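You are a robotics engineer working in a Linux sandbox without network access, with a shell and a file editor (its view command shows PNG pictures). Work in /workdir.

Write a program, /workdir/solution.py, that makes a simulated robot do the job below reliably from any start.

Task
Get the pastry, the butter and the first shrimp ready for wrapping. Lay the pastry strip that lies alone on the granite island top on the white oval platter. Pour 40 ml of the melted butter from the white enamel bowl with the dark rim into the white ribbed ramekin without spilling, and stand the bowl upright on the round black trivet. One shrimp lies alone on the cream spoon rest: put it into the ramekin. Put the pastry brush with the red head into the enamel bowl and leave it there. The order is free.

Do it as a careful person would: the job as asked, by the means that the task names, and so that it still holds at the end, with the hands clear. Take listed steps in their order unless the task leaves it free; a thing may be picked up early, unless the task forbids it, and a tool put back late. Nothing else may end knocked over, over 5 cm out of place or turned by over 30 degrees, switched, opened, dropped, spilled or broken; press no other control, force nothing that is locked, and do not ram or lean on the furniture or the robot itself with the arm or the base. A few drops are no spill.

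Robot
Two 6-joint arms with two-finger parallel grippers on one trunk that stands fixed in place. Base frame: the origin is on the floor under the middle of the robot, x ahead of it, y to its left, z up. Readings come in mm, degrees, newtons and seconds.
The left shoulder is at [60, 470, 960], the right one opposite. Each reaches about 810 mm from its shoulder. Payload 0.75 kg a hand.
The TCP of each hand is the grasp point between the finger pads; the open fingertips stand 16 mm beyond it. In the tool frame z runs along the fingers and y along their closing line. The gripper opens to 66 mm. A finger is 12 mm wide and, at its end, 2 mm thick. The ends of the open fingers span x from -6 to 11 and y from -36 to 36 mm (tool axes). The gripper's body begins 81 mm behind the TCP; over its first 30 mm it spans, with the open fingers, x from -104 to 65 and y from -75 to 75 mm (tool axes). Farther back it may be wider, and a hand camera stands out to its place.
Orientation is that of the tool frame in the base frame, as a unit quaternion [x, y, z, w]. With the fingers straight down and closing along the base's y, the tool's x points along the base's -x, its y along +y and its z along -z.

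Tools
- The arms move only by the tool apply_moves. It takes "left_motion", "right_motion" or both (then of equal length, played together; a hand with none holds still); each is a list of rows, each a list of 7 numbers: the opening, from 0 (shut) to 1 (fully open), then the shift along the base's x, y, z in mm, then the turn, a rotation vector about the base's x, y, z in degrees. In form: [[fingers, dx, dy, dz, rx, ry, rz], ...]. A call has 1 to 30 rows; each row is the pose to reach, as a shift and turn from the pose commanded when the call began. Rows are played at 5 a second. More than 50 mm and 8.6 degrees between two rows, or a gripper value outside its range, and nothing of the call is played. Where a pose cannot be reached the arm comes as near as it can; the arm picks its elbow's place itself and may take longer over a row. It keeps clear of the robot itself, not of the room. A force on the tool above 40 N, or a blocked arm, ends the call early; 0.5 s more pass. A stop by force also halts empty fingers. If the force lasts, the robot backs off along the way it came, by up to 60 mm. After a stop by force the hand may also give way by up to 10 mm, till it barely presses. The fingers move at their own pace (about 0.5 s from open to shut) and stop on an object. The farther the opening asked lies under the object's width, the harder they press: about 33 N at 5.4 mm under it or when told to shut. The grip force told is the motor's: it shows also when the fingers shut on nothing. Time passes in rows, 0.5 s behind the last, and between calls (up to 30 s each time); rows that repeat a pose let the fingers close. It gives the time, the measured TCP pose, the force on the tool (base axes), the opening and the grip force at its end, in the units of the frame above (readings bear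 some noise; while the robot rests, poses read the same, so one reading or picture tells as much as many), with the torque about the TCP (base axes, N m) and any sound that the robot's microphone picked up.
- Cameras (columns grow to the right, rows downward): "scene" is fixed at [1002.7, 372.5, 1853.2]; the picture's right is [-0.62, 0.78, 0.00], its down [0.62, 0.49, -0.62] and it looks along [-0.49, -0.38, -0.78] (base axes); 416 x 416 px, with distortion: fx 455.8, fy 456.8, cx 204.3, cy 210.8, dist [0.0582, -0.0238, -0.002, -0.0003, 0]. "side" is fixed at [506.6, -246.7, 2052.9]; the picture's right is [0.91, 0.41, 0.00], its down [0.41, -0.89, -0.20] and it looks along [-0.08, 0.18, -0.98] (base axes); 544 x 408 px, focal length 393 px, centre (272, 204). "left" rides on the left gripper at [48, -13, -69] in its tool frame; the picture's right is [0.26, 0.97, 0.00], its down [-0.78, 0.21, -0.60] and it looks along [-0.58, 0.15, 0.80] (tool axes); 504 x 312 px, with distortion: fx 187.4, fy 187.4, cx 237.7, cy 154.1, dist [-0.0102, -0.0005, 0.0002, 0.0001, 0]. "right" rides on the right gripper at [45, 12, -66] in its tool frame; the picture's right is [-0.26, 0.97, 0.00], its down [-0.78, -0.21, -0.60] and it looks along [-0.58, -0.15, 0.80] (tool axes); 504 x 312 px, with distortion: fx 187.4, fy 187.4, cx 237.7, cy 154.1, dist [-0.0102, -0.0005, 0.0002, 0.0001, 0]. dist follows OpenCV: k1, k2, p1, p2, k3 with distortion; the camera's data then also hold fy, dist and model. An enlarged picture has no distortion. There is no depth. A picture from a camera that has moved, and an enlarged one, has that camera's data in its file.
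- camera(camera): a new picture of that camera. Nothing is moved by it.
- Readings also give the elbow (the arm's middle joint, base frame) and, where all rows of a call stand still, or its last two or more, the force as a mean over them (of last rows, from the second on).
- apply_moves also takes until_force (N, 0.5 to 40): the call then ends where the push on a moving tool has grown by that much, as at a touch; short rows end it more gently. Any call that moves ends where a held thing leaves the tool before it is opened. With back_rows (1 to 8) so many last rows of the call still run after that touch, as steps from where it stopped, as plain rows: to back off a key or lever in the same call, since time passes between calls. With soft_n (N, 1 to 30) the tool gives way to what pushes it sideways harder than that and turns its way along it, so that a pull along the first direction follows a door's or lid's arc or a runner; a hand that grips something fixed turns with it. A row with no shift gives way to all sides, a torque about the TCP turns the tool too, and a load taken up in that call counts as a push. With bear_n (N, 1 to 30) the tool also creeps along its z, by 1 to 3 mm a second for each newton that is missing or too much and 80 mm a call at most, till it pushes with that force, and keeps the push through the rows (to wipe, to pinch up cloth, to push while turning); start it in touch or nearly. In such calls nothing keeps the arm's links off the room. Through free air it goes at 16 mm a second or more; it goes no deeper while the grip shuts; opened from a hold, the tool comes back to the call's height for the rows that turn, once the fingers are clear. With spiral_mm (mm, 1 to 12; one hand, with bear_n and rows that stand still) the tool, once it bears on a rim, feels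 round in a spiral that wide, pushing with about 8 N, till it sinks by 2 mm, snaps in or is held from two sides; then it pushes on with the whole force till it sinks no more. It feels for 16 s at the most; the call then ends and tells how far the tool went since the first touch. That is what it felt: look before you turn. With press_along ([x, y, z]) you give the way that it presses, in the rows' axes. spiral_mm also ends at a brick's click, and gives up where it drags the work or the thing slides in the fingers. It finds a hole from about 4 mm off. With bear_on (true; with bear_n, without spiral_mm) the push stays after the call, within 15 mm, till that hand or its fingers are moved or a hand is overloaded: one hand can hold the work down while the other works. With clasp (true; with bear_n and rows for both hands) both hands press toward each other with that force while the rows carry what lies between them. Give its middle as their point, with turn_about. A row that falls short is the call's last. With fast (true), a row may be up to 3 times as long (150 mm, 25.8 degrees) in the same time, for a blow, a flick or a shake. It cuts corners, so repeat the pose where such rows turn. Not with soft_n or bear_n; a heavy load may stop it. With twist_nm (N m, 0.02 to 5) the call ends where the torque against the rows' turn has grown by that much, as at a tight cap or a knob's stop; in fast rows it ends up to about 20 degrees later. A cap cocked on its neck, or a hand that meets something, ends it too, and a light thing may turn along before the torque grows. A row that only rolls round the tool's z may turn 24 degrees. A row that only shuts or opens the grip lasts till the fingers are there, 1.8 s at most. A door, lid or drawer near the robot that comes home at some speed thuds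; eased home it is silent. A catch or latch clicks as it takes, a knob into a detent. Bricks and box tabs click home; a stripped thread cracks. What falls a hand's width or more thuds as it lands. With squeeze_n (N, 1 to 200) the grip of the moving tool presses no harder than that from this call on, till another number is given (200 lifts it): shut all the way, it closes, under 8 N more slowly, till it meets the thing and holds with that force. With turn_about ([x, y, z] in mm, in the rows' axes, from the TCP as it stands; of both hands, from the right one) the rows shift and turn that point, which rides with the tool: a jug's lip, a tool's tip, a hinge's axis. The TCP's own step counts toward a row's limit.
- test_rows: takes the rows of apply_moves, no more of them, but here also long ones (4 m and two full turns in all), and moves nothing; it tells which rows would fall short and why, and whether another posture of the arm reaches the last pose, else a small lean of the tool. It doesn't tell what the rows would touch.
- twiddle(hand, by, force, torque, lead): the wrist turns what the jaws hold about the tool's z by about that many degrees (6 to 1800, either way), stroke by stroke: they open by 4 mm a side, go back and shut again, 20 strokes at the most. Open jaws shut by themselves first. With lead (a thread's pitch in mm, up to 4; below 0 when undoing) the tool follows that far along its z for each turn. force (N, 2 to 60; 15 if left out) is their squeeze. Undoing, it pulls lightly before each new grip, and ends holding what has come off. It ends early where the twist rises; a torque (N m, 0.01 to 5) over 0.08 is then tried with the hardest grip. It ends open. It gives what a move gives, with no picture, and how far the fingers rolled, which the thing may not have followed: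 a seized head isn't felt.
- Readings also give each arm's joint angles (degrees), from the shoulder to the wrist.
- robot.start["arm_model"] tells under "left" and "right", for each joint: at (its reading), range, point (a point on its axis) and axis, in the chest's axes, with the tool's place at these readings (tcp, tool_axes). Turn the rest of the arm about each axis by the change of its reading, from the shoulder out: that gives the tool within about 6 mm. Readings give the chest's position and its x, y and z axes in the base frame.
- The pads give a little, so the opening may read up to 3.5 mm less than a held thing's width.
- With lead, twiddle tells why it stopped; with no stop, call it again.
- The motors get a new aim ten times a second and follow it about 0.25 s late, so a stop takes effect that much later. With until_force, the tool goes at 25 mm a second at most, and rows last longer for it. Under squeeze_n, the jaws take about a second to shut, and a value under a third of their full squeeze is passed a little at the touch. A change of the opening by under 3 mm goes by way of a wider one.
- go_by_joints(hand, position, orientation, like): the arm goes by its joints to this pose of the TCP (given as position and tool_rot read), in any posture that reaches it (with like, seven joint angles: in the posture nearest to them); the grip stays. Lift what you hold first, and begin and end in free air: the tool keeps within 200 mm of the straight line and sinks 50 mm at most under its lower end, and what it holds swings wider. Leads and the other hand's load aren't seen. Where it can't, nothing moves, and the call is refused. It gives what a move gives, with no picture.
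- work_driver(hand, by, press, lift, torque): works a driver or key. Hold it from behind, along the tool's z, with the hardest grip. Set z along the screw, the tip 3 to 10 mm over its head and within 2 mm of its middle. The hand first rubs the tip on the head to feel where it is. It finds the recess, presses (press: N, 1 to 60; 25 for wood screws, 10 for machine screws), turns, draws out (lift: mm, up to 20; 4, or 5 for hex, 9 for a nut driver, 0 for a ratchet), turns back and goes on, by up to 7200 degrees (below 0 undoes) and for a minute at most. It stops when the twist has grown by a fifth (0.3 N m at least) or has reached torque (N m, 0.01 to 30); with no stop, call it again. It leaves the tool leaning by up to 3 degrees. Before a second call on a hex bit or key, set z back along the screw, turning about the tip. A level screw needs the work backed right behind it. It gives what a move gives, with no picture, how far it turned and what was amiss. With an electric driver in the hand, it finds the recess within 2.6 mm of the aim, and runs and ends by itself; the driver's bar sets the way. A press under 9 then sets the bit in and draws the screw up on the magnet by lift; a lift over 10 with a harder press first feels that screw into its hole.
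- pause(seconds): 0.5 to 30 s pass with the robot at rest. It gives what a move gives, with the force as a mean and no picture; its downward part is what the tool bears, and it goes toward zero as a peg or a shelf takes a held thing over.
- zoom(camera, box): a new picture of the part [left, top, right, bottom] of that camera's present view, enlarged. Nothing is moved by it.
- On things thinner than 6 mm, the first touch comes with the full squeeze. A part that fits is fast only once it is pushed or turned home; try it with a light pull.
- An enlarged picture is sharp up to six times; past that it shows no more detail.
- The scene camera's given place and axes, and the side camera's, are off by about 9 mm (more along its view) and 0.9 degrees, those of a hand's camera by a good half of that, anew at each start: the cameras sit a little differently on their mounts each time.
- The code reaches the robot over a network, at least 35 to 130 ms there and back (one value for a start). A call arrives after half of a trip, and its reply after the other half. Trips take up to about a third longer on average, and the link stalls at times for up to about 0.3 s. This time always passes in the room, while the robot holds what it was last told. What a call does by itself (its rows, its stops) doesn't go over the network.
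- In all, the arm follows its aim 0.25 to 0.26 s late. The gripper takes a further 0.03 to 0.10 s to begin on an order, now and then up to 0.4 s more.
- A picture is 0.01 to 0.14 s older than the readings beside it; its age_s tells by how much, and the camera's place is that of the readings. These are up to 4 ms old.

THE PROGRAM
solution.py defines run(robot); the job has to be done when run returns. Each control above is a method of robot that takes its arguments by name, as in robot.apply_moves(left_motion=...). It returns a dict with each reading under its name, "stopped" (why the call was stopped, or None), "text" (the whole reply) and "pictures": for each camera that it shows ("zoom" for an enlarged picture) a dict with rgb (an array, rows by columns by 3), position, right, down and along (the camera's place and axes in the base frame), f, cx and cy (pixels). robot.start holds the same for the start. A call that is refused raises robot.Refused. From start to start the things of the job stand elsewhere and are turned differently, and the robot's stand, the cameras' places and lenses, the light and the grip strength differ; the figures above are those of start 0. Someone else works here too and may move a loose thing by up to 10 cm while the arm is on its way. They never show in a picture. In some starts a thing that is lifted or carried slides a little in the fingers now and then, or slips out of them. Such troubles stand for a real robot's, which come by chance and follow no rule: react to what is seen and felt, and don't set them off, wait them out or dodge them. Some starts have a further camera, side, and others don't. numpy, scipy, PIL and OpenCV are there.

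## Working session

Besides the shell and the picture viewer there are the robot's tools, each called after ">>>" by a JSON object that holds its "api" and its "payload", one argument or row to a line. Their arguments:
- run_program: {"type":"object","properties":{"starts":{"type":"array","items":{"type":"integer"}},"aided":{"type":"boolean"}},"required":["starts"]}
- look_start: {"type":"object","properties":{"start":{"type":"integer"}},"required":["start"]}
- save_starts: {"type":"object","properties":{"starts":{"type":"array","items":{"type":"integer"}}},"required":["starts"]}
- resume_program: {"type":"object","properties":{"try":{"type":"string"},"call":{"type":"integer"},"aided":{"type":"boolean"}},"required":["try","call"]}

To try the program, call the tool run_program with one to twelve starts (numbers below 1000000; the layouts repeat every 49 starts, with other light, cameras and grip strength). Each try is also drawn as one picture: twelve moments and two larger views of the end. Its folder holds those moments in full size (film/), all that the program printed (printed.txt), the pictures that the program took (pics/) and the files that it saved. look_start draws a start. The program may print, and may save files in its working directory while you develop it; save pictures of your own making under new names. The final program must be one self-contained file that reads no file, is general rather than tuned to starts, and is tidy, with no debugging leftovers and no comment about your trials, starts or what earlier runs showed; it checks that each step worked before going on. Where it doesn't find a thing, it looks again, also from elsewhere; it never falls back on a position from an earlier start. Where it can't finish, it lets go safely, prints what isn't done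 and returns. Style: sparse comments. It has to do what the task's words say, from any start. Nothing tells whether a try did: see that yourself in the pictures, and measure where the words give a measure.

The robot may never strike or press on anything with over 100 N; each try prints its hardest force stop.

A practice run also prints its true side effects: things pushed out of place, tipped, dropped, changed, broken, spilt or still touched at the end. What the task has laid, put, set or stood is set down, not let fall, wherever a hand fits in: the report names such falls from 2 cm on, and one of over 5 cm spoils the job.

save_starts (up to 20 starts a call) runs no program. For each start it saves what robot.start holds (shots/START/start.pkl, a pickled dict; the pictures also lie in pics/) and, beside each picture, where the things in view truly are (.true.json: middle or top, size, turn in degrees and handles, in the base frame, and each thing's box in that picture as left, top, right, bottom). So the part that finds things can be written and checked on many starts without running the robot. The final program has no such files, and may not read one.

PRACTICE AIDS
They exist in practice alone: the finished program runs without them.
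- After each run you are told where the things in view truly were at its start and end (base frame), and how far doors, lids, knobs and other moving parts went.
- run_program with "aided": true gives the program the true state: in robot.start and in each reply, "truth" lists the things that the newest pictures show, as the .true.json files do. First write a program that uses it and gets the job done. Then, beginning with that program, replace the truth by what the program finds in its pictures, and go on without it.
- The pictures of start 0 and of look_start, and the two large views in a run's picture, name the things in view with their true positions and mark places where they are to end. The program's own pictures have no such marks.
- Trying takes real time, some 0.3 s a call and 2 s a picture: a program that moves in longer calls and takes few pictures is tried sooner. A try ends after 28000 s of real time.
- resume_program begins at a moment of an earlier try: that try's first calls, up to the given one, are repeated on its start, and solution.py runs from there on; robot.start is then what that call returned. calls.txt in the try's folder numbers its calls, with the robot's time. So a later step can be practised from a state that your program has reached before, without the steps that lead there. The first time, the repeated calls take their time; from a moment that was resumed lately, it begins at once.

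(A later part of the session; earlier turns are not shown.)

```bash
cd /workdir; cat src/f_rig.py
```

```text
# ---------------------------------------------------------------- motion

FULL_OPENING = 66.0
PARK = np.array([-20.0, -15, 90, 0, 100, 0])
STATIONS = np.array([[2, 1, 77, 0, 102, 0], [-1, 4, 85, 24, 83, -2], [20, 17, 60, 0, 87, 110], [21, 25, 56, 0, 54, 150],
                     [16, 17, 66, -26, 81, 60], [24, -5, 90, 0, 90, -70], [36, 20, 54, 0, 96, -20]], float)
CARRY_HEIGHT = TOP + 61  # of a carried thing's lowest point
SLACK = np.array([0.09, 0.13, 0.13, 0.25, 0.2, 0.3])  # a joint does not turn back for less
TOUCH = 0.4  # the shoulder trails its aim by more only when the hand rests on something

Grip = collections.namedtuple("Grip", "opening squeeze least most")  # least and most: openings with the thing held
GRIPS = {"strip": Grip(48, 12, -1, 14), "bowl": Grip(44, 200, 1.5, 10), "ramekin": Grip(30, 200, 1.2, 10),
         "shrimp": Grip(30, 5, 3, 26), "brush": Grip(44, 200, 8, 26)}


class Rig:
    """The robot with its two arms and its cameras."""

    def __init__(self, robot):
        self.robot, self.reply = robot, robot.start
        self.places = {}  # the poses of the things that stand on the top
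        self.lost = {}  # where things have left the hand
        self.first = {name: View(picture, name) for name, picture in robot.start["pictures"].items()}
        self.fixed = [name for name in self.first if name not in HANDS]
        self.calibration = Calibration(self.fixed)
        self.arms = {hand: Arm(self, hand) for hand in HANDS}

    @property
    def safe(self):
        """The height above which empty hands travel."""
        return max([TOP + 125] + [carry(T, SHAPES[name].skin)[:, 2].max() + 30 for name, T in self.places.items()])

    def call(self, control, **arguments):
        try:
            return getattr(self.robot, control)(**arguments)
        except self.robot.Refused as refusal:
            raise Failed(str(refusal)) from None

    def wait(self, seconds):
        self.reply = self.call("pause", seconds=seconds)

    def play(self, aims, **options):
        """Plays one row for each set of commanded joint angles."""
        count = max(len(q) for q in aims.values())
        for first in range(0, count, 30):
            index = np.arange(first, min(first + 30, count))
            rows = {arm: np.asarray(q)[np.minimum(index, len(q) - 1)] for arm, q in aims.items()}
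            self.reply = self.call("apply_moves", **{arm.hand + "_motion": arm.motion(q) for arm, q in rows.items()},
                                   **options)
            reason = self.reply["stopped"]
            for arm, q in rows.items():
                arm.aim, arm.commanded = (arm.q, arm.told) if reason else (q[-1], forward(arm.hand, q[-1]))
            for hand, arm in self.arms.items():
                if arm.load and (arm.width < GRIPS[arm.load].least or f"({hand} hand): the held" in (reason or "")):
                    self.lost[arm.load], reason, arm.load = arm.tool, f"the {arm.load} has slipped", None
            if reason:
                raise Failed(reason)

    def sweep(self, stations):
        """Pictures of the hands' cameras from poses that both arms take as mirror images."""
        shots = []
        for q in stations:
            goals = {arm: q * MIRROR[hand] for hand, arm in self.arms.items()}
            self.play({arm: np.r_[arm.between(arm.aim, goal), [goal]] for arm, goal in goals.items()})
            shots += [self.snap(hand) for hand in HANDS]
        return shots

    def placed(self, view):
        """Gives a view its true pose and marks what the arms hide in it."""
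        view.q = self.arms[view.name].q if view.name in HANDS else None
        view.T, view.hidden = self.calibration.camera_pose(view), np.zeros_like(view.hidden)
        for arm in self.arms.values():
            view.hide(arm.hand, arm.tool, arm.width)
        return view

    def loads(self):
        return {arm.load: arm.tool @ arm.held for arm in self.arms.values() if arm.load in SHAPES}

    def snap(self, name, box=None):
        if box is None:
            return self.placed(View(self.call("camera", camera=name)["pictures"][name], name))
        return self.placed(View(self.call("zoom", camera=name, box=[int(v) for v in box])["pictures"]["zoom"], name))

    def look(self, name, point, radius):
        """An enlarged picture of the surroundings of a point, if that camera sees some of them."""
        view = copy.copy(self.first[name])
        if name in HANDS:
            view.told = self.arms[name].told @ self.arms[name].mount
        u, size = self.placed(view).project(point), view.pixel_size(point)
        around = point + np.array([ring(share * radius, 0, 12) for share in (0.3, 0.7)])
        if size * view.f[0] < 60 or view.sample(around)[1].mean() < 0.2:
            return None
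        half = max(radius / size, 20)
        return self.snap(name, [*np.maximum(u - half, 0), *np.minimum(u + half, view.size)])

    def views(self, point, radius):
        return [view for view in (self.look(name, point, radius) for name in self.first) if view]

    def tiles(self, name):
        """Enlarged pictures of a fixed camera that together cover the arms' part of the top."""
        view = self.first[name]
        u = view.project(Grid((250, -660), (781, 521), 20).at(TOP).reshape(-1, 3))
        u = u[((u > 0) & (u < view.size)).all(1)]
        zoom = np.clip(view.pixel_size(MIDDLE) / 1.3, 1, 6)
        counts = np.ceil(np.ptp(u, axis=0) / view.size * zoom).astype(int)
        size = np.ptp(u, axis=0) / counts
        corners = [u.min(0) + size * cell for cell in np.ndindex(*counts)]
        return [self.snap(name, [*np.maximum(low - 2, 0), *np.minimum(low + size + 2, view.size)])
                for low in corners if ((u >= low) & (u <= low + size)).all(1).sum() >= 15]


class Arm:
    """One arm. Its soft joints trail their aim, by an amount that depends on the way they turn."""

    def __init__(self, rig, hand):
        self.rig, self.hand = rig, hand
        self.opening, self.squeeze = 1.0, 200
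        self.load, self.held = None, None  # the name of what it holds, and its pose in the tool frame
        self.aim, self.commanded = self.q, self.told
        self.mount = np.linalg.inv(self.told) @ rig.first[hand].told
        self.way, self.bias = np.zeros(6, int), np.zeros((2, 6))

    @property
    def other(self):
        return self.rig.arms[HANDS[self.hand == "left"]]

    @property
    def q(self):
        return np.delete(self.rig.reply[self.hand + "_joint angles"], 2) * MIRROR[self.hand]

    @property
    def told(self):
        reply = self.rig.reply
        return pose(reply[self.hand + "_position"], Rotation.from_quat(reply[self.hand + "_tool_rot"]).as_matrix())

    @property
    def tool(self):
        return self.rig.calibration.correction(self.hand, self.q) @ self.told

    @property
    def width(self):
        return self.rig.reply[self.hand + "_gripper_width"]

    def joints(self, T):
        return inverse(self.hand, T) - self.rig.calibration.zero[self.hand]

    def poses(self, q):
        return forward(self.hand, q + self.rig.calibration.zero[self.hand])

    def lag(self, q):
        """Aim less reading, for joints that turn down (first row) and up (second row)."""
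        reach = np.hypot(*(skeleton(self.hand, q)[1] - SHOULDER[self.hand])[:2])
        return self.bias + [[-0.15, 0.3 - 0.0061 * reach, -0.9, -0.3, -0.45, -0.3], [0.15, -0.55, 0.1, 0.3, 0.1, 0.3]]

    def motion(self, aims):
        T, T0 = forward(self.hand, aims), self.commanded
        return np.c_[np.full(len(T), self.opening), T[:, :3, 3] - T0[:3, 3],
                     turn_between(T0[:3, :3], T[:, :3, :3])].tolist()

    def jump(self, q):
        T = forward(self.hand, q)
        self.rig.reply = self.rig.call("go_by_joints", hand=self.hand, position=T[:3, 3].tolist(),
                                       orientation=Rotation.from_matrix(T[:3, :3]).as_quat().tolist(),
                                       like=np.insert(q * MIRROR[self.hand], 2, 0).tolist())
        self.aim, self.commanded = np.array(q, float), T

    def between(self, q0, q1, step=45.0):
        """Rows along the straight line in joint space, none longer than step."""
        for count in itertools.count(1):
            q = np.linspace(q0, q1, count + 1)
            T = forward(self.hand, q)
            if (np.linalg.norm(np.diff(T[:, :3, 3], axis=0), axis=1).max() < step and
                    np.linalg.norm(turn_between(T[:-1, :3, :3], T[1:, :3, :3]), axis=1).max() < min(8.2, step / 3)):
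                return q[1:]

    def aims(self, path, hold):
        """The aims that make the readings follow a path of joint angles."""
        at, aims = self.q, [self.aim]
        for q in path:
            moves = abs(q - at) > np.where((q > at) == self.way, 0.06, SLACK)
            way = np.where(moves, q > at, self.way).astype(int)
            lag = self.lag(q)[way, range(6)]
            if (way != self.way)[:3].any() and abs(q - at).max() < 4:
                aims.extend(self.between(aims[-1], np.where(moves, at + lag, aims[-1])))
            aims.extend(self.between(aims[-1], np.where(moves, q + lag, aims[-1])))
            at, self.way = np.where(moves, q, at), way
        return np.array(aims[1:] + aims[-1:] * hold)

    def send(self, aims):
        self.rig.play({self: aims}, squeeze_n=self.squeeze)

    def follow(self, path, hold=2):
        """Plays a path of joint angles and learns from the lag at its end."""
        aims = self.aims(path, hold)
        moved = abs(aims - self.aim).max(0) > 0
        self.send(aims)
        error = self.aim - self.q - self.lag(self.q)[self.way, range(6)]
        self.bias[self.way, range(6)] += 0.7 * np.clip(error, -1.5, 1.5) * moved

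    def settle(self, T, tolerance=1.3):
        for _ in range(3):
            if gap(self.tool, T) > tolerance:
                self.follow([self.joints(T)], hold=1)

    def trace(self, poses, rows=10):
        """Follows a list of tool poses, taking readings every few rows."""
        self.make_way(poses)
        path = self.joints(poses)
        for part in np.array_split(path, -(-len(path) // rows)):
            self.follow(part)

    def glide(self, T, step=8.0):
        """A straight move of the tool."""
        angle = np.linalg.norm(turn_between(self.tool[:3, :3], T[:3, :3]))
        count = int(max(np.linalg.norm(T[:3, 3] - self.tool[:3, 3]), 3 * angle) / step) + 1
        self.trace(blend(self.tool, T, np.arange(1, count + 1) / count))

    def move(self, q, step=35.0):
        self.follow(self.between(self.q, q, step))

    def lift(self, height, step=12.0):
        self.make_way(self.poses(raised(self.hand, self.q, np.array([height]))))
        self.move(raised(self.hand, self.q, height), step)

    def lower(self, z):
        """Lets the shoulder down till the TCP is at height z or the hand meets something; gives the height reached."""
        self.follow([raised(self.hand, self.q, -4.0)], hold=1)
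        while self.tool[2, 3] > z + 0.8 and self.aim[1] - self.q[1] < TOUCH:
            step = np.clip((self.tool[2, 3] - z) / 3, 2, 5)
            self.send([raised(self.hand, self.aim, -step)] * 2)
        at_ease = self.aim.copy()
        at_ease[1] = self.q[1] + self.lag(self.q)[:, 1].mean()
        self.send(self.between(self.aim, at_ease))
        return self.tool[2, 3]

    def burden(self):
        """Points of the load, in the tool frame."""
        return carry(self.held, SHAPES[self.load].skin) if self.load in SHAPES else np.zeros((1, 3))

    def lowest(self, q):
        """The height of the lowest part of the hand or its load."""
        balls = np.r_[BODY[self.hand], [(0, y, 16, 10) for y in (-33, 33)], np.pad(self.burden(), ((0, 0), (0, 1)))]
        height = (carry(self.poses(q), balls[:, :3])[..., 2] - balls[:, 3]).min(-1)
        return height - STRIP_SAG * (self.load == "strip")

    def route(self, goal):
        """A path to above the joint angles goal; a load is kept as low as the things on the way allow."""
        line = np.r_[[self.q], self.between(self.q, goal, 12 if self.load else 35)]
        for floor in np.linspace(CARRY_HEIGHT, self.rig.safe, 6) if self.load else [self.rig.safe]:
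            path = raised(self.hand, line, np.maximum(floor - self.lowest(line), 0))
            T = self.poses(path)
            if min(spare(self.hand, T, self.width, self.rig.places).min(),
                   clearance(carry(T, self.burden()), self.rig.places).min()) > 11:
                break
        return np.r_[self.between(self.q, path[0], 8 if self.load else 20), path[1:]]

    def travel(self, goal):
        """Goes to above the joint angles goal."""
        self.make_way(self.poses(np.r_[self.route(goal), [goal]]))
        self.follow(self.route(goal))

    def make_way(self, poses):
        """Withdraws whichever hand is free if these poses come near the other arm."""
        if self.other.gap_to(poses).min() < 25:
            (self if self.other.load else self.other).park()

    def park(self):
        self.follow(self.route(PARK * MIRROR[self.hand]))

    def hull(self, T):
        return np.concatenate([arm_balls(self.hand, T)[0][:, ::2], T[:, None, :3, 3], carry(T, self.burden()[::5])], 1)

    def gap_to(self, T, own=None):
        """The distance of the other arm, at each of the tool poses T, from this one (or from its poses own)."""
        mine = self.hull(self.tool[None] if own is None else own)
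        return cKDTree(mine.reshape(-1, 3)).query(self.other.hull(T))[0].min(1) - 75

    def set_fingers(self, width, squeeze=200):
        self.opening, self.squeeze = width / FULL_OPENING, squeeze
        self.send([self.aim] * 3)


def gap(T0, T1):
    """How far two poses lie apart; a degree counts as 1.5 mm."""
    return np.hypot(np.linalg.norm(T0[:3, 3] - T1[:3, 3]), 1.5 * np.linalg.norm(turn_between(T0[:3, :3], T1[:3, :3])))
```

```bash
cd /workdir; cat src/g_plan.py
```

```text
# ---------------------------------------------------------------- planning

Plan = collections.namedtuple("Plan", "score hand pose place", defaults=(None, None, None))
NO_PLAN = Plan(-np.inf)
FINGERTIPS = np.array([2.5, 0, 16])
HOVER = 5.0  # flat things are planned with the fingertips this far over the ground, which is then felt for


def combinations(*values):
    return [a.ravel() for a in np.meshgrid(*values, indexing="ij")]


def best(plans, purpose=None):
    plan = max([NO_PLAN, *plans], key=lambda plan: plan.score)
    if purpose and plan.pose is None and plan.place is None:
        raise Failed(f"there is no room or reach to {purpose}")
    return plan


def comfort(hand, T):
    """0 for poses far from the joints' limits and from a stretched elbow, down to minus infinity out of reach."""
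    q = inverse(hand, T)
    slack = np.minimum(3 * joint_room(q), q[..., 2] - 25)
    return np.where(slack > 4, 2 * np.log(np.clip(slack, 4, 30) / 30), -np.inf)


def spare(hand, T, width, places):
    """By how much the arm keeps farther from things than it needs to."""
    centres, radii = arm_balls(hand, T)
    least = np.minimum((centres[..., 2] - radii).min(-1) - TOP, clearance(centres, places, radii)) - 6
    free = least > -2
    fingers = carry(T[free], np.concatenate(finger_points(width)))
    least[free] = np.min([least[free], clearance(fingers, without(places, "rest")) - 4,
                          3 * clearance(fingers, only(places, "rest")) - 3], 0)
    return least


def safety(hand, T, width, places, heights=(0, 14, 45)):
    """0 for poses that the arm comes down to with room to spare, down to minus infinity if it would touch."""
    room = np.full(len(T), 12.0)
    for height in heights:
        free = room > -2
        room[free] = np.minimum(room[free], spare(hand, above(hand, T[free], height), width, places))
    return np.where(room > -2, np.interp(room, [-2, 0, 4, 12], [-8.5, -3, -0.5, 0]), -np.inf)


def ranked(hand, T, merit, width, places, count=1):
    """The indices and scores of the best tool poses, best first."""
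    bound = merit + comfort(hand, T)
    order, score = np.argsort(-bound)[:np.isfinite(bound).sum()], np.full(len(T), -np.inf)
    for first in range(0, len(order), 300):
        part = order[first:first + 300]
        score[part] = bound[part] + safety(hand, T[part], width, places)
        if (score > bound[part[-1]] - 0.5).sum() >= count:
            break
    top = np.argsort(-score)[:min(count, np.isfinite(score).sum())]
    return zip(top, score[top])


def plan_put(hand, held, spots, merit, width, places):
    """The best of the poses spots for a thing that has the pose held in the tool frame."""
    T = spots @ np.linalg.inv(held)
    return best(Plan(score, hand, T[i], spots[i]) for i, score in ranked(hand, T, merit, width, places))


def pinches(skews, banks):
    """Tool poses with the fingertips' middle at the origin that close across x, with their skew and bank."""
    skew, bank, lean, flip = combinations(skews, banks, np.arange(-75.0, 76, 3), [0.0, 180])
    return pose(np.zeros(3), spin(2, skew) @ spin(0, bank) @ attitude(0, lean, flip)) @ pose(-FINGERTIPS), skew, bank


def flat_pinches(point, along, places):
    """Pinches across a flat thing, with the fingertips just over what it lies on; their merits and skews."""
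    grips, skew, _ = pinches(np.arange(-20.0, 21, 10), [0.0])
    T = pose([*point[:2], ground(point, places) + HOVER], spin(2, along)) @ grips
    T[:, 2, 3] += 6.5 * abs(T[:, 2, 0])
    return T, -(skew / 10) ** 2 - 3 * (1 + T[:, 2, 2]), skew


def rim_grips(radius, height, flare, slant, side):
    """Tool poses in a vessel's frame that pinch its wall at bearing 0, slanting along the wall."""
    return pose([radius, 0, height], spin(1, flare) @ spin(0, slant) @ spin(1, 180) @ spin(2, side))


def around(place, step):
    yaw = np.arange(0.0, 360, step)
    return place @ pose(np.zeros(3), spin(2, yaw))


def plan_viewpoint(arm, point, places, distances, elevation, azimuth=None, others=None):
    """A pose from which a hand's camera sees a point, clear of the other arm (at the poses others)."""
    wanted = elevation, distances[0]
    around_it, elevation, roll, aside, distance = combinations(
        np.arange(0.0, 360, 15), wanted[0] + np.arange(-30, 13, 6.0), np.arange(0.0, 360, 30), [12.0, 22], distances)
    sight = attitude(around_it + 180, 90 - elevation, roll)
    R = sight @ spin(1, aside)
    T = pose(point - distance[:, None] * sight[:, :, 2] - R @ arm.mount[:3, 3], R)
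    merit = -abs(elevation - wanted[0]) / 8 - (aside - 12) / 10 - 3 * np.log(distance / wanted[1])
    merit += comfort(arm.hand, T) - abs(arm.joints(T) - arm.q).max(1) / 120
    if azimuth is not None:
        merit -= (wrap(around_it - azimuth) / 25) ** 2 + abs(elevation - wanted[0]) / 4
    order = np.argsort(-merit)[:np.isfinite(merit).sum()]
    for first in range(0, len(order), 100):
        part = order[first:first + 100]
        free = (spare(arm.hand, T[part], FULL_OPENING, places) > 20) & (arm.other.gap_to(T[part], others) > 40)
        if free.any():
            return Plan(merit[part[free][0]], arm.hand, T[part[free][0]])
    return NO_PLAN


# the pastry strip

STRIP_LENGTH, STRIP_SAG = 212.0, 110.0


def plan_strip_grasp(points, places):
    """A pinch near one of the strip's ends; its place is the strip's middle, with x running away from that end."""
    plans = []
    for inset, hand in itertools.product((30, 50, 70), HANDS):
        for spot in strip_ends(points, inset):
            T, merit, _ = flat_pinches(spot[:3, 3], bearing(spot[:3, 0]), places)
            middle = spot @ pose([STRIP_LENGTH / 2 - inset, 0, 0])
            for i, score in ranked(hand, T, merit - (inset - 30) / 15, GRIPS["strip"].opening, places, 3):
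                score += plan_drape(hand, np.linalg.inv(T[i]) @ middle, places).score
                plans.append(Plan(score, hand, T[i], middle))
    return best(plans, "take the pastry")


def plan_drape(hand, held, places):
    """The tool poses from which the hanging strip is drawn down onto the platter (place) and let go (pose)."""
    plans, pinch = [], carry(np.linalg.inv(held), FINGERTIPS[None])[0] * [1, 0, 0]
    pitch, yaw = combinations(np.arange(-30.0, 31, 6), [-8.0, 0, 8])
    for way in around(places["platter"] @ pose([0, 0, PLATTER_FLOOR + 3]), 180):
        spots = way @ pose(np.zeros(3), spin(2, yaw)) @ pose(pinch, spin(1, pitch)) @ pose(-pinch)
        end = plan_put(hand, held, spots, -abs(pitch) / 20 - abs(yaw) / 8, 30, places)
        for lead in (70, 45, 20) if end.hand else ():
            start = above(hand, shifted(end.pose, lead * way[:3, 0]), STRIP_SAG + 40)
            plans.append(Plan(end.score + comfort(hand, start) / 2 + (lead - 70) / 25, hand, end.pose, start))
    return best(plans)


# the bowl

def bowl_pose(rim_centre, yaw, way, tilt):
    """The bowl at carrying height, tipped toward the bearing way."""
    R = spin(2, way) @ spin(1, tilt) @ spin(2, yaw - way)
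    p = rim_centre - BOWL_HEIGHT * R[..., 2]
    p[..., 2] = CARRY_HEIGHT - (R[..., 2, :] @ SHAPES["bowl"].skin.T).min(-1)
    return pose(p, R)


def pouring(ramekin, yaw, way, tilt):
    """The bowl tipped with its lip just short of the ramekin's middle."""
    back = 16 + BOWL_RIM * np.cos(np.radians(tilt))
    return bowl_pose(ramekin[:3, 3] - back[..., None] * heading(way), yaw, way, tilt)


def plan_pour(hand, held, places):
    """The score, the bowl's yaw and the bearing to pour toward, facing the other hand's camera."""
    way, offset = combinations(np.arange(-60.0, 61, 10), np.arange(90.0, 151, 15))
    score = -(way / 30) ** 2 - ((offset - 120) / 30) ** 2
    side = 1 if hand == "right" else -1
    way = side * (150 + way)
    for tilt in (25, 45, 62):
        bowls = pouring(places["ramekin"], way + side * offset, way, np.full(len(way), tilt))
        T = bowls @ np.linalg.inv(held)
        score += (comfort(hand, T) + safety(hand, T, 6, without(places, "bowl"), [0])) / 2
        score[clearance(carry(bowls, SHAPES["bowl"].skin), without(places, "bowl")) < 8] = -np.inf
    i = score.argmax()
    return score[i], way[i] + side * offset[i], way[i]


def plan_bowl_stand(hand, held, yaw, places):
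    spots = around(places["trivet"] @ pose([0, 0, TRIVET_HEIGHT]), 10)
    merit = -abs(wrap(bearing(spots[:, :3, 0]) - yaw)) / 60
    return plan_put(hand, held, spots, merit, GRIPS["bowl"].opening, without(places, "bowl"))


def plan_bowl_grasp(places):
    """A pinch of the bowl's wall from which it can be poured and then stood on the trivet."""
    plans, bowls = [], around(places["bowl"], 5)
    for hand, slant, side in itertools.product(HANDS, (40, 25, 10), (-90, 90)):
        grip = rim_grips(73.4, 60.4, BOWL_FLARE, slant * (1 if hand == "right" else -1), side)
        score, yaw, _ = plan_pour(hand, np.linalg.inv(grip), places)
        score += plan_bowl_stand(hand, np.linalg.inv(grip), yaw, places).score - (40 - slant) / 20
        merit = score - abs(wrap(bearing(bowls[:, :3, 0]) - yaw)) / 60
        plans.append(plan_put(hand, np.linalg.inv(grip), bowls, merit, GRIPS["bowl"].opening, places))
    return best(plans, "take the bowl")


# the shrimp and the ramekin

RAMEKIN_LIFT, RAMEKIN_PLAY = 12.0, 40.0  # how high it is carried, and how far from its place it may be left


def shrimp_grasps(places):
    """The best pinches across the shrimp's body, were the ramekin not there; place is where the pinch turns it."""
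    grips, skew, bank = pinches(np.arange(-32, 33, 8.0), np.arange(-24, 25, 8.0))
    i, depth = combinations(range(1, 12), [4.0, 2.0, 0.0])
    upright = spin(2, bearing(np.gradient(SHRIMP, axis=0))[i]) @ spin(0, 180 * (places["shrimp"][2, 2] < 0))
    spots = places["shrimp"] @ pose(SHRIMP[i], upright) @ pose(-depth[:, None] * UP)
    T = (spots[:, None] @ grips).reshape(-1, 4, 4)
    merit = -((skew / 21) ** 2 + (bank / 21) ** 2 + (0.15 * (4 - depth) ** 2 + 0.07 * (i - 5.5) ** 2)[:, None]).ravel()
    plans = []
    for hand in HANDS:
        for k, _ in ranked(hand, T, merit, GRIPS["shrimp"].opening, without(places, "shrimp", "ramekin"), 200):
            spot, turned = spots[k // len(grips)], pose(np.zeros(3), spin(2, skew[k % len(grips)]))
            plans.append(Plan(merit[k], hand, T[k], spot @ turned @ np.linalg.inv(spot) @ places["shrimp"]))
    return plans


def free_grasps(grasps, places, count):
    for hand, group in itertools.groupby(grasps, lambda plan: plan.hand):
        merit, _, T, turned = map(np.array, zip(*group))
        for i, score in ranked(hand, T, merit, GRIPS["shrimp"].opening, without(places, "shrimp"), count):
            yield Plan(score, hand, T[i], turned[i])


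def plan_shrimp_grasp(grasps, places):
    """The best pinch with which the shrimp can also be put into the ramekin."""
    return best(Plan(score + plan_shrimp_put(hand, np.linalg.inv(T) @ turned, places).score / 2, hand, T, turned)
                for score, hand, T, turned in free_grasps(grasps, places, 4))


def plan_shrimp_put(hand, held, places):
    yaw, roll, pitch, drop = combinations(np.arange(0.0, 360, 15), *[np.arange(-36.0, 37, 12)] * 2, np.arange(0, 31, 6))
    R = spin(2, yaw) @ spin(0, roll + 180 * (held[2, 2] > 0)) @ spin(1, pitch)
    body = SHRIMP @ np.swapaxes(R, 1, 2)
    p = places["ramekin"][:3, 3] - R @ SHRIMP_MIDDLE
    p[:, 2] = places["ramekin"][2, 3] + RAMEKIN_FLOOR + 8 + drop - body[..., 2].min(1)
    fall = drop + body[..., 2].mean(1) - body[..., 2].min(1)
    return plan_put(hand, held, pose(p, R), -(fall / 12) ** 2, 24, without(places, "shrimp"))


def plan_ramekin_move(target, places):
    """A pinch of the ramekin's rim with which it can be set down at the target."""
    slant, side, depth = combinations(np.arange(-52.0, 53, 4), [-90.0, 90], [4.0, 1, -2])
    grips = pose(-depth[:, None] * UP) @ rim_grips(42, RAMEKIN_HEIGHT, 0, slant, side) @ pose(FINGERTIPS * [-1, 0, 0])
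    T = (around(places["ramekin"], 10)[:, None] @ grips).reshape(-1, 4, 4)
    shift, width, plans = target - places["ramekin"][:3, 3], GRIPS["ramekin"].opening, []
    for hand in HANDS:
        merit = comfort(hand, shifted(T, shift)) - np.tile(abs(slant) / 40 + (4 - depth) / 4, 36)
        for share, height in ((1, 0), (0.5, RAMEKIN_LIFT)):
            free = np.isfinite(merit)
            merit[free] += safety(hand, shifted(T[free], share * shift), width, without(places, "ramekin"), [height])
        plans += [Plan(score, hand, T[i], places["ramekin"]) for i, score in ranked(hand, T, merit, width, places)]
    return best(plans)


def plan_room_for_shrimp(grasps, places):
    """Where the ramekin had best stand while the shrimp is taken."""
    home, options = places["ramekin"], []
    for distance, way in zip(*combinations([22, 33, 60, 80, 100, 125], np.arange(0, 360, 15))):
        path = shifted(home, np.linspace(15, distance, 5)[:, None] * heading(way))
        if clearance(carry(path, SHAPES["ramekin"].skin), without(places, "ramekin")).min() > 6:
            cost = distance / 100 + 0.7 * (distance > RAMEKIN_PLAY)
            options.append((best(free_grasps(grasps, {**places, "ramekin": path[-1]}, 1)).score - cost, cost, path[-1]))
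    plans = [plan_shrimp_grasp(grasps, places)._replace(place=home)]
    for score, cost, spot in sorted(options, key=lambda option: -option[0]):
        if score > best(plans).score + 0.5 and (len(plans) < 9 or best(plans) is NO_PLAN):
            score = plan_ramekin_move(spot[:3, 3], places).score / 2 - cost
            plans.append(Plan(score + plan_shrimp_grasp(grasps, {**places, "ramekin": spot}).score, place=spot))
    return best(plans, "take the shrimp").place[:3, 3]


# the brush

def plan_brush_put(hand, held, places):
    """The head on the bowl's floor, the handle over its rim."""
    spots = around(places["bowl"], 10) @ pose([28, 0, 7], spin(1, 34)) @ pose([-BRUSH_LENGTH, 0, 0])
    return plan_put(hand, held, spots, 0, 34, without(places, "brush"))


def plan_brush_grasp(places):
    plans, brush = [], places["brush"]
    for hand, along in itertools.product(HANDS, (-58, -74)):
        pinch = brush[:3, 3] + along * brush[:3, 0]
        T, merit, skew = flat_pinches(pinch, bearing(brush[:3, 0]), places)
        merit -= abs(along + 58) / 20
        for i, score in ranked(hand, T, merit, GRIPS["brush"].opening, without(places, "brush"), 15):
            turned = pose(pinch, spin(2, skew[i])) @ shifted(brush, -pinch)
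            score += plan_brush_put(hand, np.linalg.inv(shifted(T[i], -HOVER * UP)) @ turned, places).score
            plans.append(Plan(score, hand, T[i], turned))
    return best(plans, "take the brush")
```

```bash
cd /workdir; cat src/h_scene.py src/i_job.py
```

```text
# ---------------------------------------------------------------- keeping track of the things

THINGS = ("bowl", "ramekin", "rest", "platter", "trivet", "brush", "shrimp")
SURE = {"trivet": 0.45, "rest": 0.55, "shrimp": 0.5}  # the least support that is believed, where it is not 0.6
REGION = pose(MIDDLE), (320, 540)


class Scene:
    """Finds the things and checks that they stay where they were found."""

    def __init__(self, rig):
        self.rig, self.places = rig, rig.places
        self.strip = None  # the points that the pastry covers while it lies on the top
        self.stone = {}  # the granite's tints in each camera
        self.stowed = set()  # the things that lie in a vessel

    def survey(self):
        rig = self.rig
        for arm in rig.arms.values():
            arm.jump(PARK * MIRROR[arm.hand])
        fixed, shots = {name: rig.tiles(name) for name in rig.fixed}, []
        for shift in (0, -8, 4):
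            shots += rig.sweep(STATIONS + [shift, 0, 0, 0, 0, 2 * shift])
            if min(rig.calibration.fit(fixed, shots).values()) >= 5:
                break
        else:
            raise Failed("the cameras cannot be calibrated")
        granite = Grid((380, -600), (640, 560), 6).at(TOP)
        for name in rig.first:
            views = fixed.get(name) or [shot for shot in shots if shot.name == name]
            self.stone[name] = np.nanmedian(tint_map(views, granite), (0, 1))
        rig.sweep([PARK])
        for name in rig.fixed:
            board = find_board(rig.snap(name), self.stone[name])
            if board is not None:
                self.places["board"] = board
        self.update(shots)

    def overview(self):
        return [tile for name in self.rig.fixed for tile in self.rig.tiles(name)] + [self.rig.snap(h) for h in HANDS]

    def roam(self):
        spots = Grid((400, -450), (601, 451), 200).at(TOP).reshape(-1, 3)
        return [view for spot in spots for view in self.look_at(spot, 260, 300)]

    def look_at(self, point, radius, distance=220):
        """Pictures of a point from every camera, after the best placed free hand has gone near it."""
        plans = []
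        for arm in self.rig.arms.values():
            if not arm.load:
                others = None if arm.other.load else arm.other.poses(PARK * MIRROR[arm.other.hand])[None]
                plans.append(plan_viewpoint(arm, point, self.places, distance * np.array([1, 1.3, 1.7]), 72, None, others))
        self.point_camera(best(plans))
        return self.rig.views(point, radius)

    def point_camera(self, plan):
        if plan.pose is not None:
            arm = self.rig.arms[plan.hand]
            arm.travel(arm.joints(plan.pose))
            arm.opening = 1.0
            arm.move(arm.joints(plan.pose), 25)

    def clear_of_taller(self, name, views):
        taller = only(self.places, *THINGS[:THINGS.index(name)]) if name in ("trivet", "brush") else {}
        return [view.apart_from({**taller, **self.rig.loads()}) for view in views]

    def grounds(self, name):
        """The planes on which a thing may lie, each with how far it extends."""
        places = self.places
        trivet = [(places["trivet"] @ pose([0, 0, TRIVET_HEIGHT]), (80, 80))] if "trivet" in places else []
        if name != "shrimp":
            return [REGION] + (trivet if name in ("bowl", "brush") else [])
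        if "rest" not in places:
            return []
        near = pose([*self.rig.lost.get(name, places["rest"])[:2, 3], TOP])
        level = [(near, (130, 130)), *trivet]
        level += [(places["platter"] @ pose([0, 0, PLATTER_FLOOR]), (110, 75))] if "platter" in places else []
        planes = [(places["rest"] @ DISH_SEAT @ pose([0, 0, -3.5]), (20, 20))]
        planes += [(T @ pose(7 * UP), reach) for T, reach in level]
        return [(T @ pose(np.zeros(3), spin(0, flip)), reach) for T, reach in planes for flip in (0, 180)]

    def search(self, name, views):
        """Poses at which the thing may be, with their support, the likeliest first."""
        views, found = self.clear_of_taller(name, views), []
        for plane, reach in self.grounds(name):
            found += OUTLINES[name].find(views, plane, reach)
            if max(support for _, support, _ in found) > 0.72:
                break
        return sorted(((T, support) for T, support, _ in found if support > 0.3), key=lambda found: -found[1])

    def stays(self, name, views):
        """False if the pictures show that the thing is not where it was."""
        views, place, outline = self.clear_of_taller(name, views), self.places[name], OUTLINES[name]
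        T = outline.refine(views, place)
        support, seen = outline.support(views, T)
        return name in self.stowed or seen < 0.35 or (support > 0.28 * seen and outline.shift(place, T) < 5)

    def update(self, more_views=()):
        """Looks over the top and searches for whatever is not where it was."""
        views = self.overview() + list(more_views)
        names = [name for name in THINGS[:-1] if not self.holder(name)]
        self.places.pop("shrimp", None)
        for name in names:
            if not (name in self.places and self.stays(name, views)):
                self.places.pop(name, None)
                for T, support in self.search(name, views)[:1]:
                    if support > 0.8 * SURE.get(name, 0.6):
                        self.places[name] = T
        for name in names:
            if name not in self.places:
                with contextlib.suppress(Failed):
                    self.inspect(name)

    def holder(self, name):
        return next((arm for arm in self.rig.arms.values() if arm.load == name), None)

    def guesses(self, name):
        if name in self.places:
            yield self.places[name]
        for look in (self.overview, self.roam):
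            yield from (T for T, _ in self.search(name, look())[:3])

    def inspect(self, name):
        """Finds a thing's exact pose from close by."""
        outline = OUTLINES[name]
        self.stowed.discard(name)
        for guess in self.guesses(name):
            views = self.clear_of_taller(name, self.look_at(guess[:3, 3] + 15 * UP, outline.radius + 35))
            T, support, seen = outline.find(views, guess, (16, 16))[0]
            if seen > 0.5 and support > SURE.get(name, 0.6) * seen:
                self.places[name] = T
                return T
        self.places.pop(name, None)
        raise Failed(f"the {name} cannot be found")

    def look_into(self, name):
        """A vessel's pose and pictures of it from above."""
        vessel = self.inspect(name)
        return vessel, self.rig.views(vessel[:3, 3] + 30 * UP, OUTLINES[name].radius + 25)

    def pastry(self, views, points):
        others = only(self.places, "bowl", "ramekin", "rest", "brush", "board")
        return pastry_in([view.apart_from(others) for view in views], points, self.stone)

    def strip_in(self, views, plane, reach):
        """The points of the largest patch of pastry, if it is large enough to be the strip."""
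        points = Grid(plane[:2, 3] - reach, plane[:2, 3] + reach, 2.0).at(TOP)
        points[..., 2] = ground(points, self.places) + 4
        patch = largest_patch(self.pastry(views, points)[0], 6)
        return points[patch] if 4 * patch.sum() > 2000 else None

    def inspect_strip(self):
        for look in (list, self.overview, self.roam):
            rough = self.strip if look is list else self.strip_in(look(), *REGION)
            if rough is not None:
                self.strip = self.strip_in(self.look_at(rough.mean(0), 170, 260), pose(rough.mean(0)), 170)
                if self.strip is not None:
                    return self.strip
        raise Failed("the pastry cannot be found")

    def strip_stays(self, views):
        pastry, shown = self.pastry(views, Grid(self.strip.min(0), self.strip.max(0) + 1, 2.0).at(self.strip[:, 2].mean()))
        cells = tuple(np.round((self.strip - self.strip.min(0))[:, :2] / 2).astype(int).T)
        return shown[cells].mean() < 0.3 or pastry[cells].sum() > 0.6 * shown[cells].sum()

    def confirm(self, point):
        """Raises Failed if something near a point has been moved."""
        views = self.rig.views(point, 190)
        for name in THINGS:
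            if name in self.places and np.linalg.norm(self.places[name][:2, 3] - point[:2]) < 110 + OUTLINES[name].radius:
                if not self.stays(name, views):
                    raise Failed(f"the {name} has moved")
        if self.strip is not None and np.linalg.norm(self.strip - point, axis=1).min() < 40:
            if not self.strip_stays(views):
                raise Failed("the pastry has moved")


# ---------------------------------------------------------------- the job

BUTTER, ML_PER_DEGREE = 40.0, 5.5


class Job:
    def __init__(self, robot):
        self.rig = Rig(robot)
        self.scene, self.places = Scene(self.rig), self.rig.places
        self.volume = 0.0  # of the butter in the ramekin, as last measured
        self.tilt = 0.0  # the farthest that the bowl has been tipped
        self.home = None  # where the ramekin stood before it was moved aside
        self.taken_at = {}
        self.upset = False  # whether something has failed since the last look round

    # taking and putting

    def approach(self, arm, T):
        """Brings the hand to just over the pose T while the other hand's camera watches."""
        q, point = arm.joints(T), T[:3, 3]
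        poses = arm.poses(raised(arm.hand, q, np.array([0.0, 70, 140])))
        self.scene.point_camera(plan_viewpoint(arm.other, point, self.places, [300, 380, 460], 55, None, poses))
        arm.travel(q)
        self.scene.confirm(point)
        arm.move(raised(arm.hand, q, 25), 12)
        arm.settle(above(arm.hand, T, 25))
        self.scene.confirm(point)

    def descend(self, arm, T, beyond):
        """Goes down to the pose T and feels on for as much as beyond."""
        self.approach(arm, T)
        if arm.lower(T[2, 3] - beyond) > T[2, 3] + 10:
            raise Failed("something is in the hand's way")

    def take(self, name, plan, beyond=0.0):
        arm, grip = self.rig.arms[best([plan], f"take the {name}").hand], GRIPS[name]
        arm.set_fingers(grip.opening)
        self.descend(arm, plan.pose, beyond)
        arm.set_fingers(0, grip.squeeze)
        if not grip.least < arm.width < grip.most:
            raise Failed(f"the fingers missed the {name}")
        arm.load, arm.held, self.taken_at[name] = name, np.linalg.inv(arm.tool) @ plan.place, arm.tool
        self.places.pop(name, None)
        return arm

    def release(self, arm, width):
        if arm.load in SHAPES:
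            self.places[arm.load] = arm.tool @ arm.held
        arm.load = None
        arm.set_fingers(width)
        arm.lift(45)

    def put(self, arm, plan, width, beyond):
        self.descend(arm, best([plan], f"put the {arm.load} down").pose, beyond)
        self.release(arm, width)

    def regard(self, arm):
        """Finds out how the load now sits in the fingers."""
        outline = OUTLINES[arm.load]
        views = self.rig.views(carry(arm.tool @ arm.held, outline.points).mean(0), outline.radius + 30)
        others = [view for view in views if view.name != arm.hand]
        T = outline.refine(others, arm.tool, SLIPS, (12, 8, 5, 3, 2), arm.held)
        support, seen = outline.support(views, T)
        if seen > 0.5 and support > 0.55 * seen:
            arm.held = np.linalg.inv(arm.tool) @ T

    # the pastry

    def pastry_laid(self):
        if self.scene.holder("strip"):
            return False
        points, platter = self.scene.inspect_strip(), self.scene.inspect("platter")
        local = carry(np.linalg.inv(platter), points)
        return np.mean(np.hypot(local[:, 0], local[:, 1] / PLATTER_OVAL) < PLATTER_LENGTH - 3) > 0.97

    def take_strip(self):
        plan = plan_strip_grasp(self.scene.strip, self.places)
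        arm = self.take("strip", plan, HOVER + 7)
        self.scene.strip, arm.held = None, np.linalg.inv(plan.pose) @ plan.place
        arm.lift(STRIP_SAG + 40)
        return arm

    def lay_pastry(self):
        arm = self.scene.holder("strip") or self.take_strip()
        plan = best([plan_drape(arm.hand, arm.held, self.places)], "lay the pastry")
        arm.travel(arm.joints(plan.place))
        self.scene.confirm(self.places["platter"][:3, 3])
        arm.glide(plan.place)
        arm.glide(above(arm.hand, plan.pose, 15))
        arm.lower(plan.pose[2, 3])
        self.release(arm, 40)

    # the butter

    def butter_poured(self):
        return self.volume > BUTTER - 3

    def take_bowl(self):
        for name in ("trivet", "ramekin", "bowl"):
            self.scene.inspect(name)
        arm = self.take("bowl", plan_bowl_grasp(self.places))
        arm.lift(CARRY_HEIGHT - TOP, 5)
        return arm

    def measure(self, viewer):
        ramekin = self.places["ramekin"]
        view = self.rig.look(viewer.hand, ramekin[:3, 3] + 25 * UP, 66)
        if not view or not self.scene.stays("ramekin", [view]):
            raise Failed("the ramekin has moved")
        ramekin = OUTLINES["ramekin"].refine([view.apart_from(self.rig.loads())], ramekin, [2, 2, 0, 0, 0, 0])
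        self.volume = butter_volume(view, ramekin)

    def pour_butter(self):
        arm = self.scene.holder("bowl") or self.take_bowl()
        ramekin = self.scene.inspect("ramekin")
        self.regard(arm)
        score, yaw, way = plan_pour(arm.hand, arm.held, self.places)
        if not np.isfinite(score):
            raise Failed("there is no room or reach to pour")

        def tipped(tilt):
            return pouring(ramekin, yaw, way, np.array(tilt, float)) @ np.linalg.inv(arm.held)

        arm.travel(arm.joints(tipped(25)))
        azimuth = way - np.sign(way) * 25
        self.scene.point_camera(best([plan_viewpoint(arm.other, ramekin[:3, 3] + 25 * UP, self.places, [210, 250], 42,
                                                     azimuth, tipped([25, 45, 62]))], "watch the butter"))
        self.regard(arm)
        arm.glide(tipped(30), 5)
        self.regard(arm)
        self.tilt = max(self.tilt - 5, 32)
        try:
            self.measure(arm.other)
            while not self.butter_poured():
                self.tilt += np.clip((BUTTER - self.volume - 8) / ML_PER_DEGREE / 3, 0.4, 2)
                if self.tilt > 95:
                    raise Failed("the bowl is empty")
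                arm.glide(tipped(self.tilt), 4)
                self.rig.wait(0.7)
                self.measure(arm.other)
                if self.volume > BUTTER - 4:
                    arm.follow([arm.joints(tipped(self.tilt - 8))])
                    self.rig.wait(1.5)
                    self.measure(arm.other)
        finally:
            if arm.load:
                arm.glide(tipped(25), 6)

    def bowl_stands(self):
        if self.scene.holder("bowl"):
            return False
        bowl = self.scene.inspect("bowl")
        return "trivet" in self.places and np.linalg.norm(bowl[:2, 3] - self.places["trivet"][:2, 3]) < 30

    def stand_bowl(self):
        arm = self.scene.holder("bowl") or self.take_bowl()
        self.scene.inspect("trivet")
        self.regard(arm)
        plan = plan_bowl_stand(arm.hand, arm.held, bearing((arm.tool @ arm.held)[:3, 0]), self.places)
        self.put(arm, plan, GRIPS["bowl"].opening, 8)
        self.places["bowl"] = plan.place

    # the shrimp

    def shrimp_in(self):
        if "shrimp" not in self.taken_at or self.scene.holder("shrimp"):
            return False
        self.places.pop("shrimp", None)
        ramekin, views = self.scene.look_into("ramekin")
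        return any(shows_shrimp(view, ramekin) for view in views if view.name in HANDS)

    def move_ramekin(self, target):
        start = self.places["ramekin"]
        arm = self.take("ramekin", plan_ramekin_move(target, self.places))
        there = shifted(arm.tool, target - start[:3, 3])
        try:
            arm.lift(RAMEKIN_LIFT, 4)
            arm.glide(above(arm.hand, there, RAMEKIN_LIFT), 6)
        finally:
            if arm.load:
                arm.lower(there[2, 3] - 6)
                self.release(arm, GRIPS["ramekin"].opening)
                self.places["ramekin"] = pose([*self.places["ramekin"][:2, 3], TOP])

    def take_shrimp(self):
        for name in ("ramekin", "rest", "shrimp"):
            self.scene.inspect(name)
        here, target = self.places["ramekin"][:3, 3], plan_room_for_shrimp(shrimp_grasps(self.places), self.places)
        if (target != here).any():
            self.home = here if self.home is None else self.home
            self.move_ramekin(target)
            for name in ("ramekin", "rest", "shrimp"):
                self.scene.inspect(name)
        return self.take("shrimp", plan_shrimp_grasp(shrimp_grasps(self.places), self.places))

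    def put_shrimp(self):
        arm = self.scene.holder("shrimp") or self.take_shrimp()
        self.put(arm, plan_shrimp_put(arm.hand, arm.held, self.places), 24, 12)

    def ramekin_back(self):
        return self.home is None or np.linalg.norm(self.scene.inspect("ramekin")[:3, 3] - self.home) < RAMEKIN_PLAY

    def return_ramekin(self):
        self.move_ramekin(self.home)

    # the brush

    def brush_in(self):
        if "brush" not in self.taken_at or self.scene.holder("brush"):
            return False
        bowl, views = self.scene.look_into("bowl")
        return any(shows_brush(view, bowl) for view in views)

    def put_brush(self):
        arm = self.scene.holder("brush")
        if not arm:
            for name in ("bowl", "brush"):
                self.scene.inspect(name)
            arm = self.take("brush", plan_brush_grasp(self.places), HOVER + 7)
            arm.lift(CARRY_HEIGHT - TOP)
        self.regard(arm)
        self.put(arm, plan_brush_put(arm.hand, arm.held, self.places), 34, 0)
        self.scene.stowed.add("brush")

    # trying again and giving up

    def recover(self):
        for arm in self.rig.arms.values():
            if not arm.load and not arm.opening:
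                arm.set_fingers(30)
            arm.follow(arm.route(arm.q))
        for arm in self.rig.arms.values():
            if not arm.load:
                arm.park()
                arm.jump(PARK * MIRROR[arm.hand])
        self.scene.update()
        self.upset = False

    def complete(self, done, act):
        """Tries a step till it is seen to be done; gives what went wrong if it never is."""
        trouble = "it does not stay in place"
        for tries_left in range(6, -1, -1):
            try:
                if self.upset:
                    self.recover()
                if done():
                    return None
                if tries_left:
                    act()
            except Failed as failure:
                trouble, self.upset = str(failure), True
        return trouble

    def let_go(self, *kept):
        """Sets down what the hands hold, if possible where it came from."""
        for arm in self.rig.arms.values():
            if arm.load and arm.load not in kept:
                back, width = self.taken_at[arm.load], GRIPS[arm.load].opening
                for action in (lambda: arm.travel(arm.joints(back)), lambda: arm.lower(TOP),
                               lambda: self.release(arm, width)):
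                    with contextlib.suppress(Failed):
                        action()

    def run(self):
        steps = {"lay the pastry on the platter": (self.pastry_laid, self.lay_pastry),
                 "pour the butter": (self.butter_poured, self.pour_butter),
                 "stand the bowl on the trivet": (self.bowl_stands, self.stand_bowl),
                 "put the shrimp into the ramekin": (self.shrimp_in, self.put_shrimp),
                 "stand the ramekin back": (self.ramekin_back, self.return_ramekin),
                 "put the brush into the bowl": (self.brush_in, self.put_brush)}
        for _ in range(3):
            with contextlib.suppress(Failed):
                self.scene.survey()
                break
        else:
            print("Not done: the whole job (the top cannot be surveyed).")
            return
        for step, (done, act) in steps.items():
            trouble = self.complete(done, act)
            if trouble:
                print(f"Not done: {step} ({trouble}).")
                self.let_go(*["bowl"] * (act == self.pour_butter))
        for arm in 2 * list(self.rig.arms.values()):
            with contextlib.suppress(Failed):
                arm.park()


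def run(robot):
    Job(robot).run()
```

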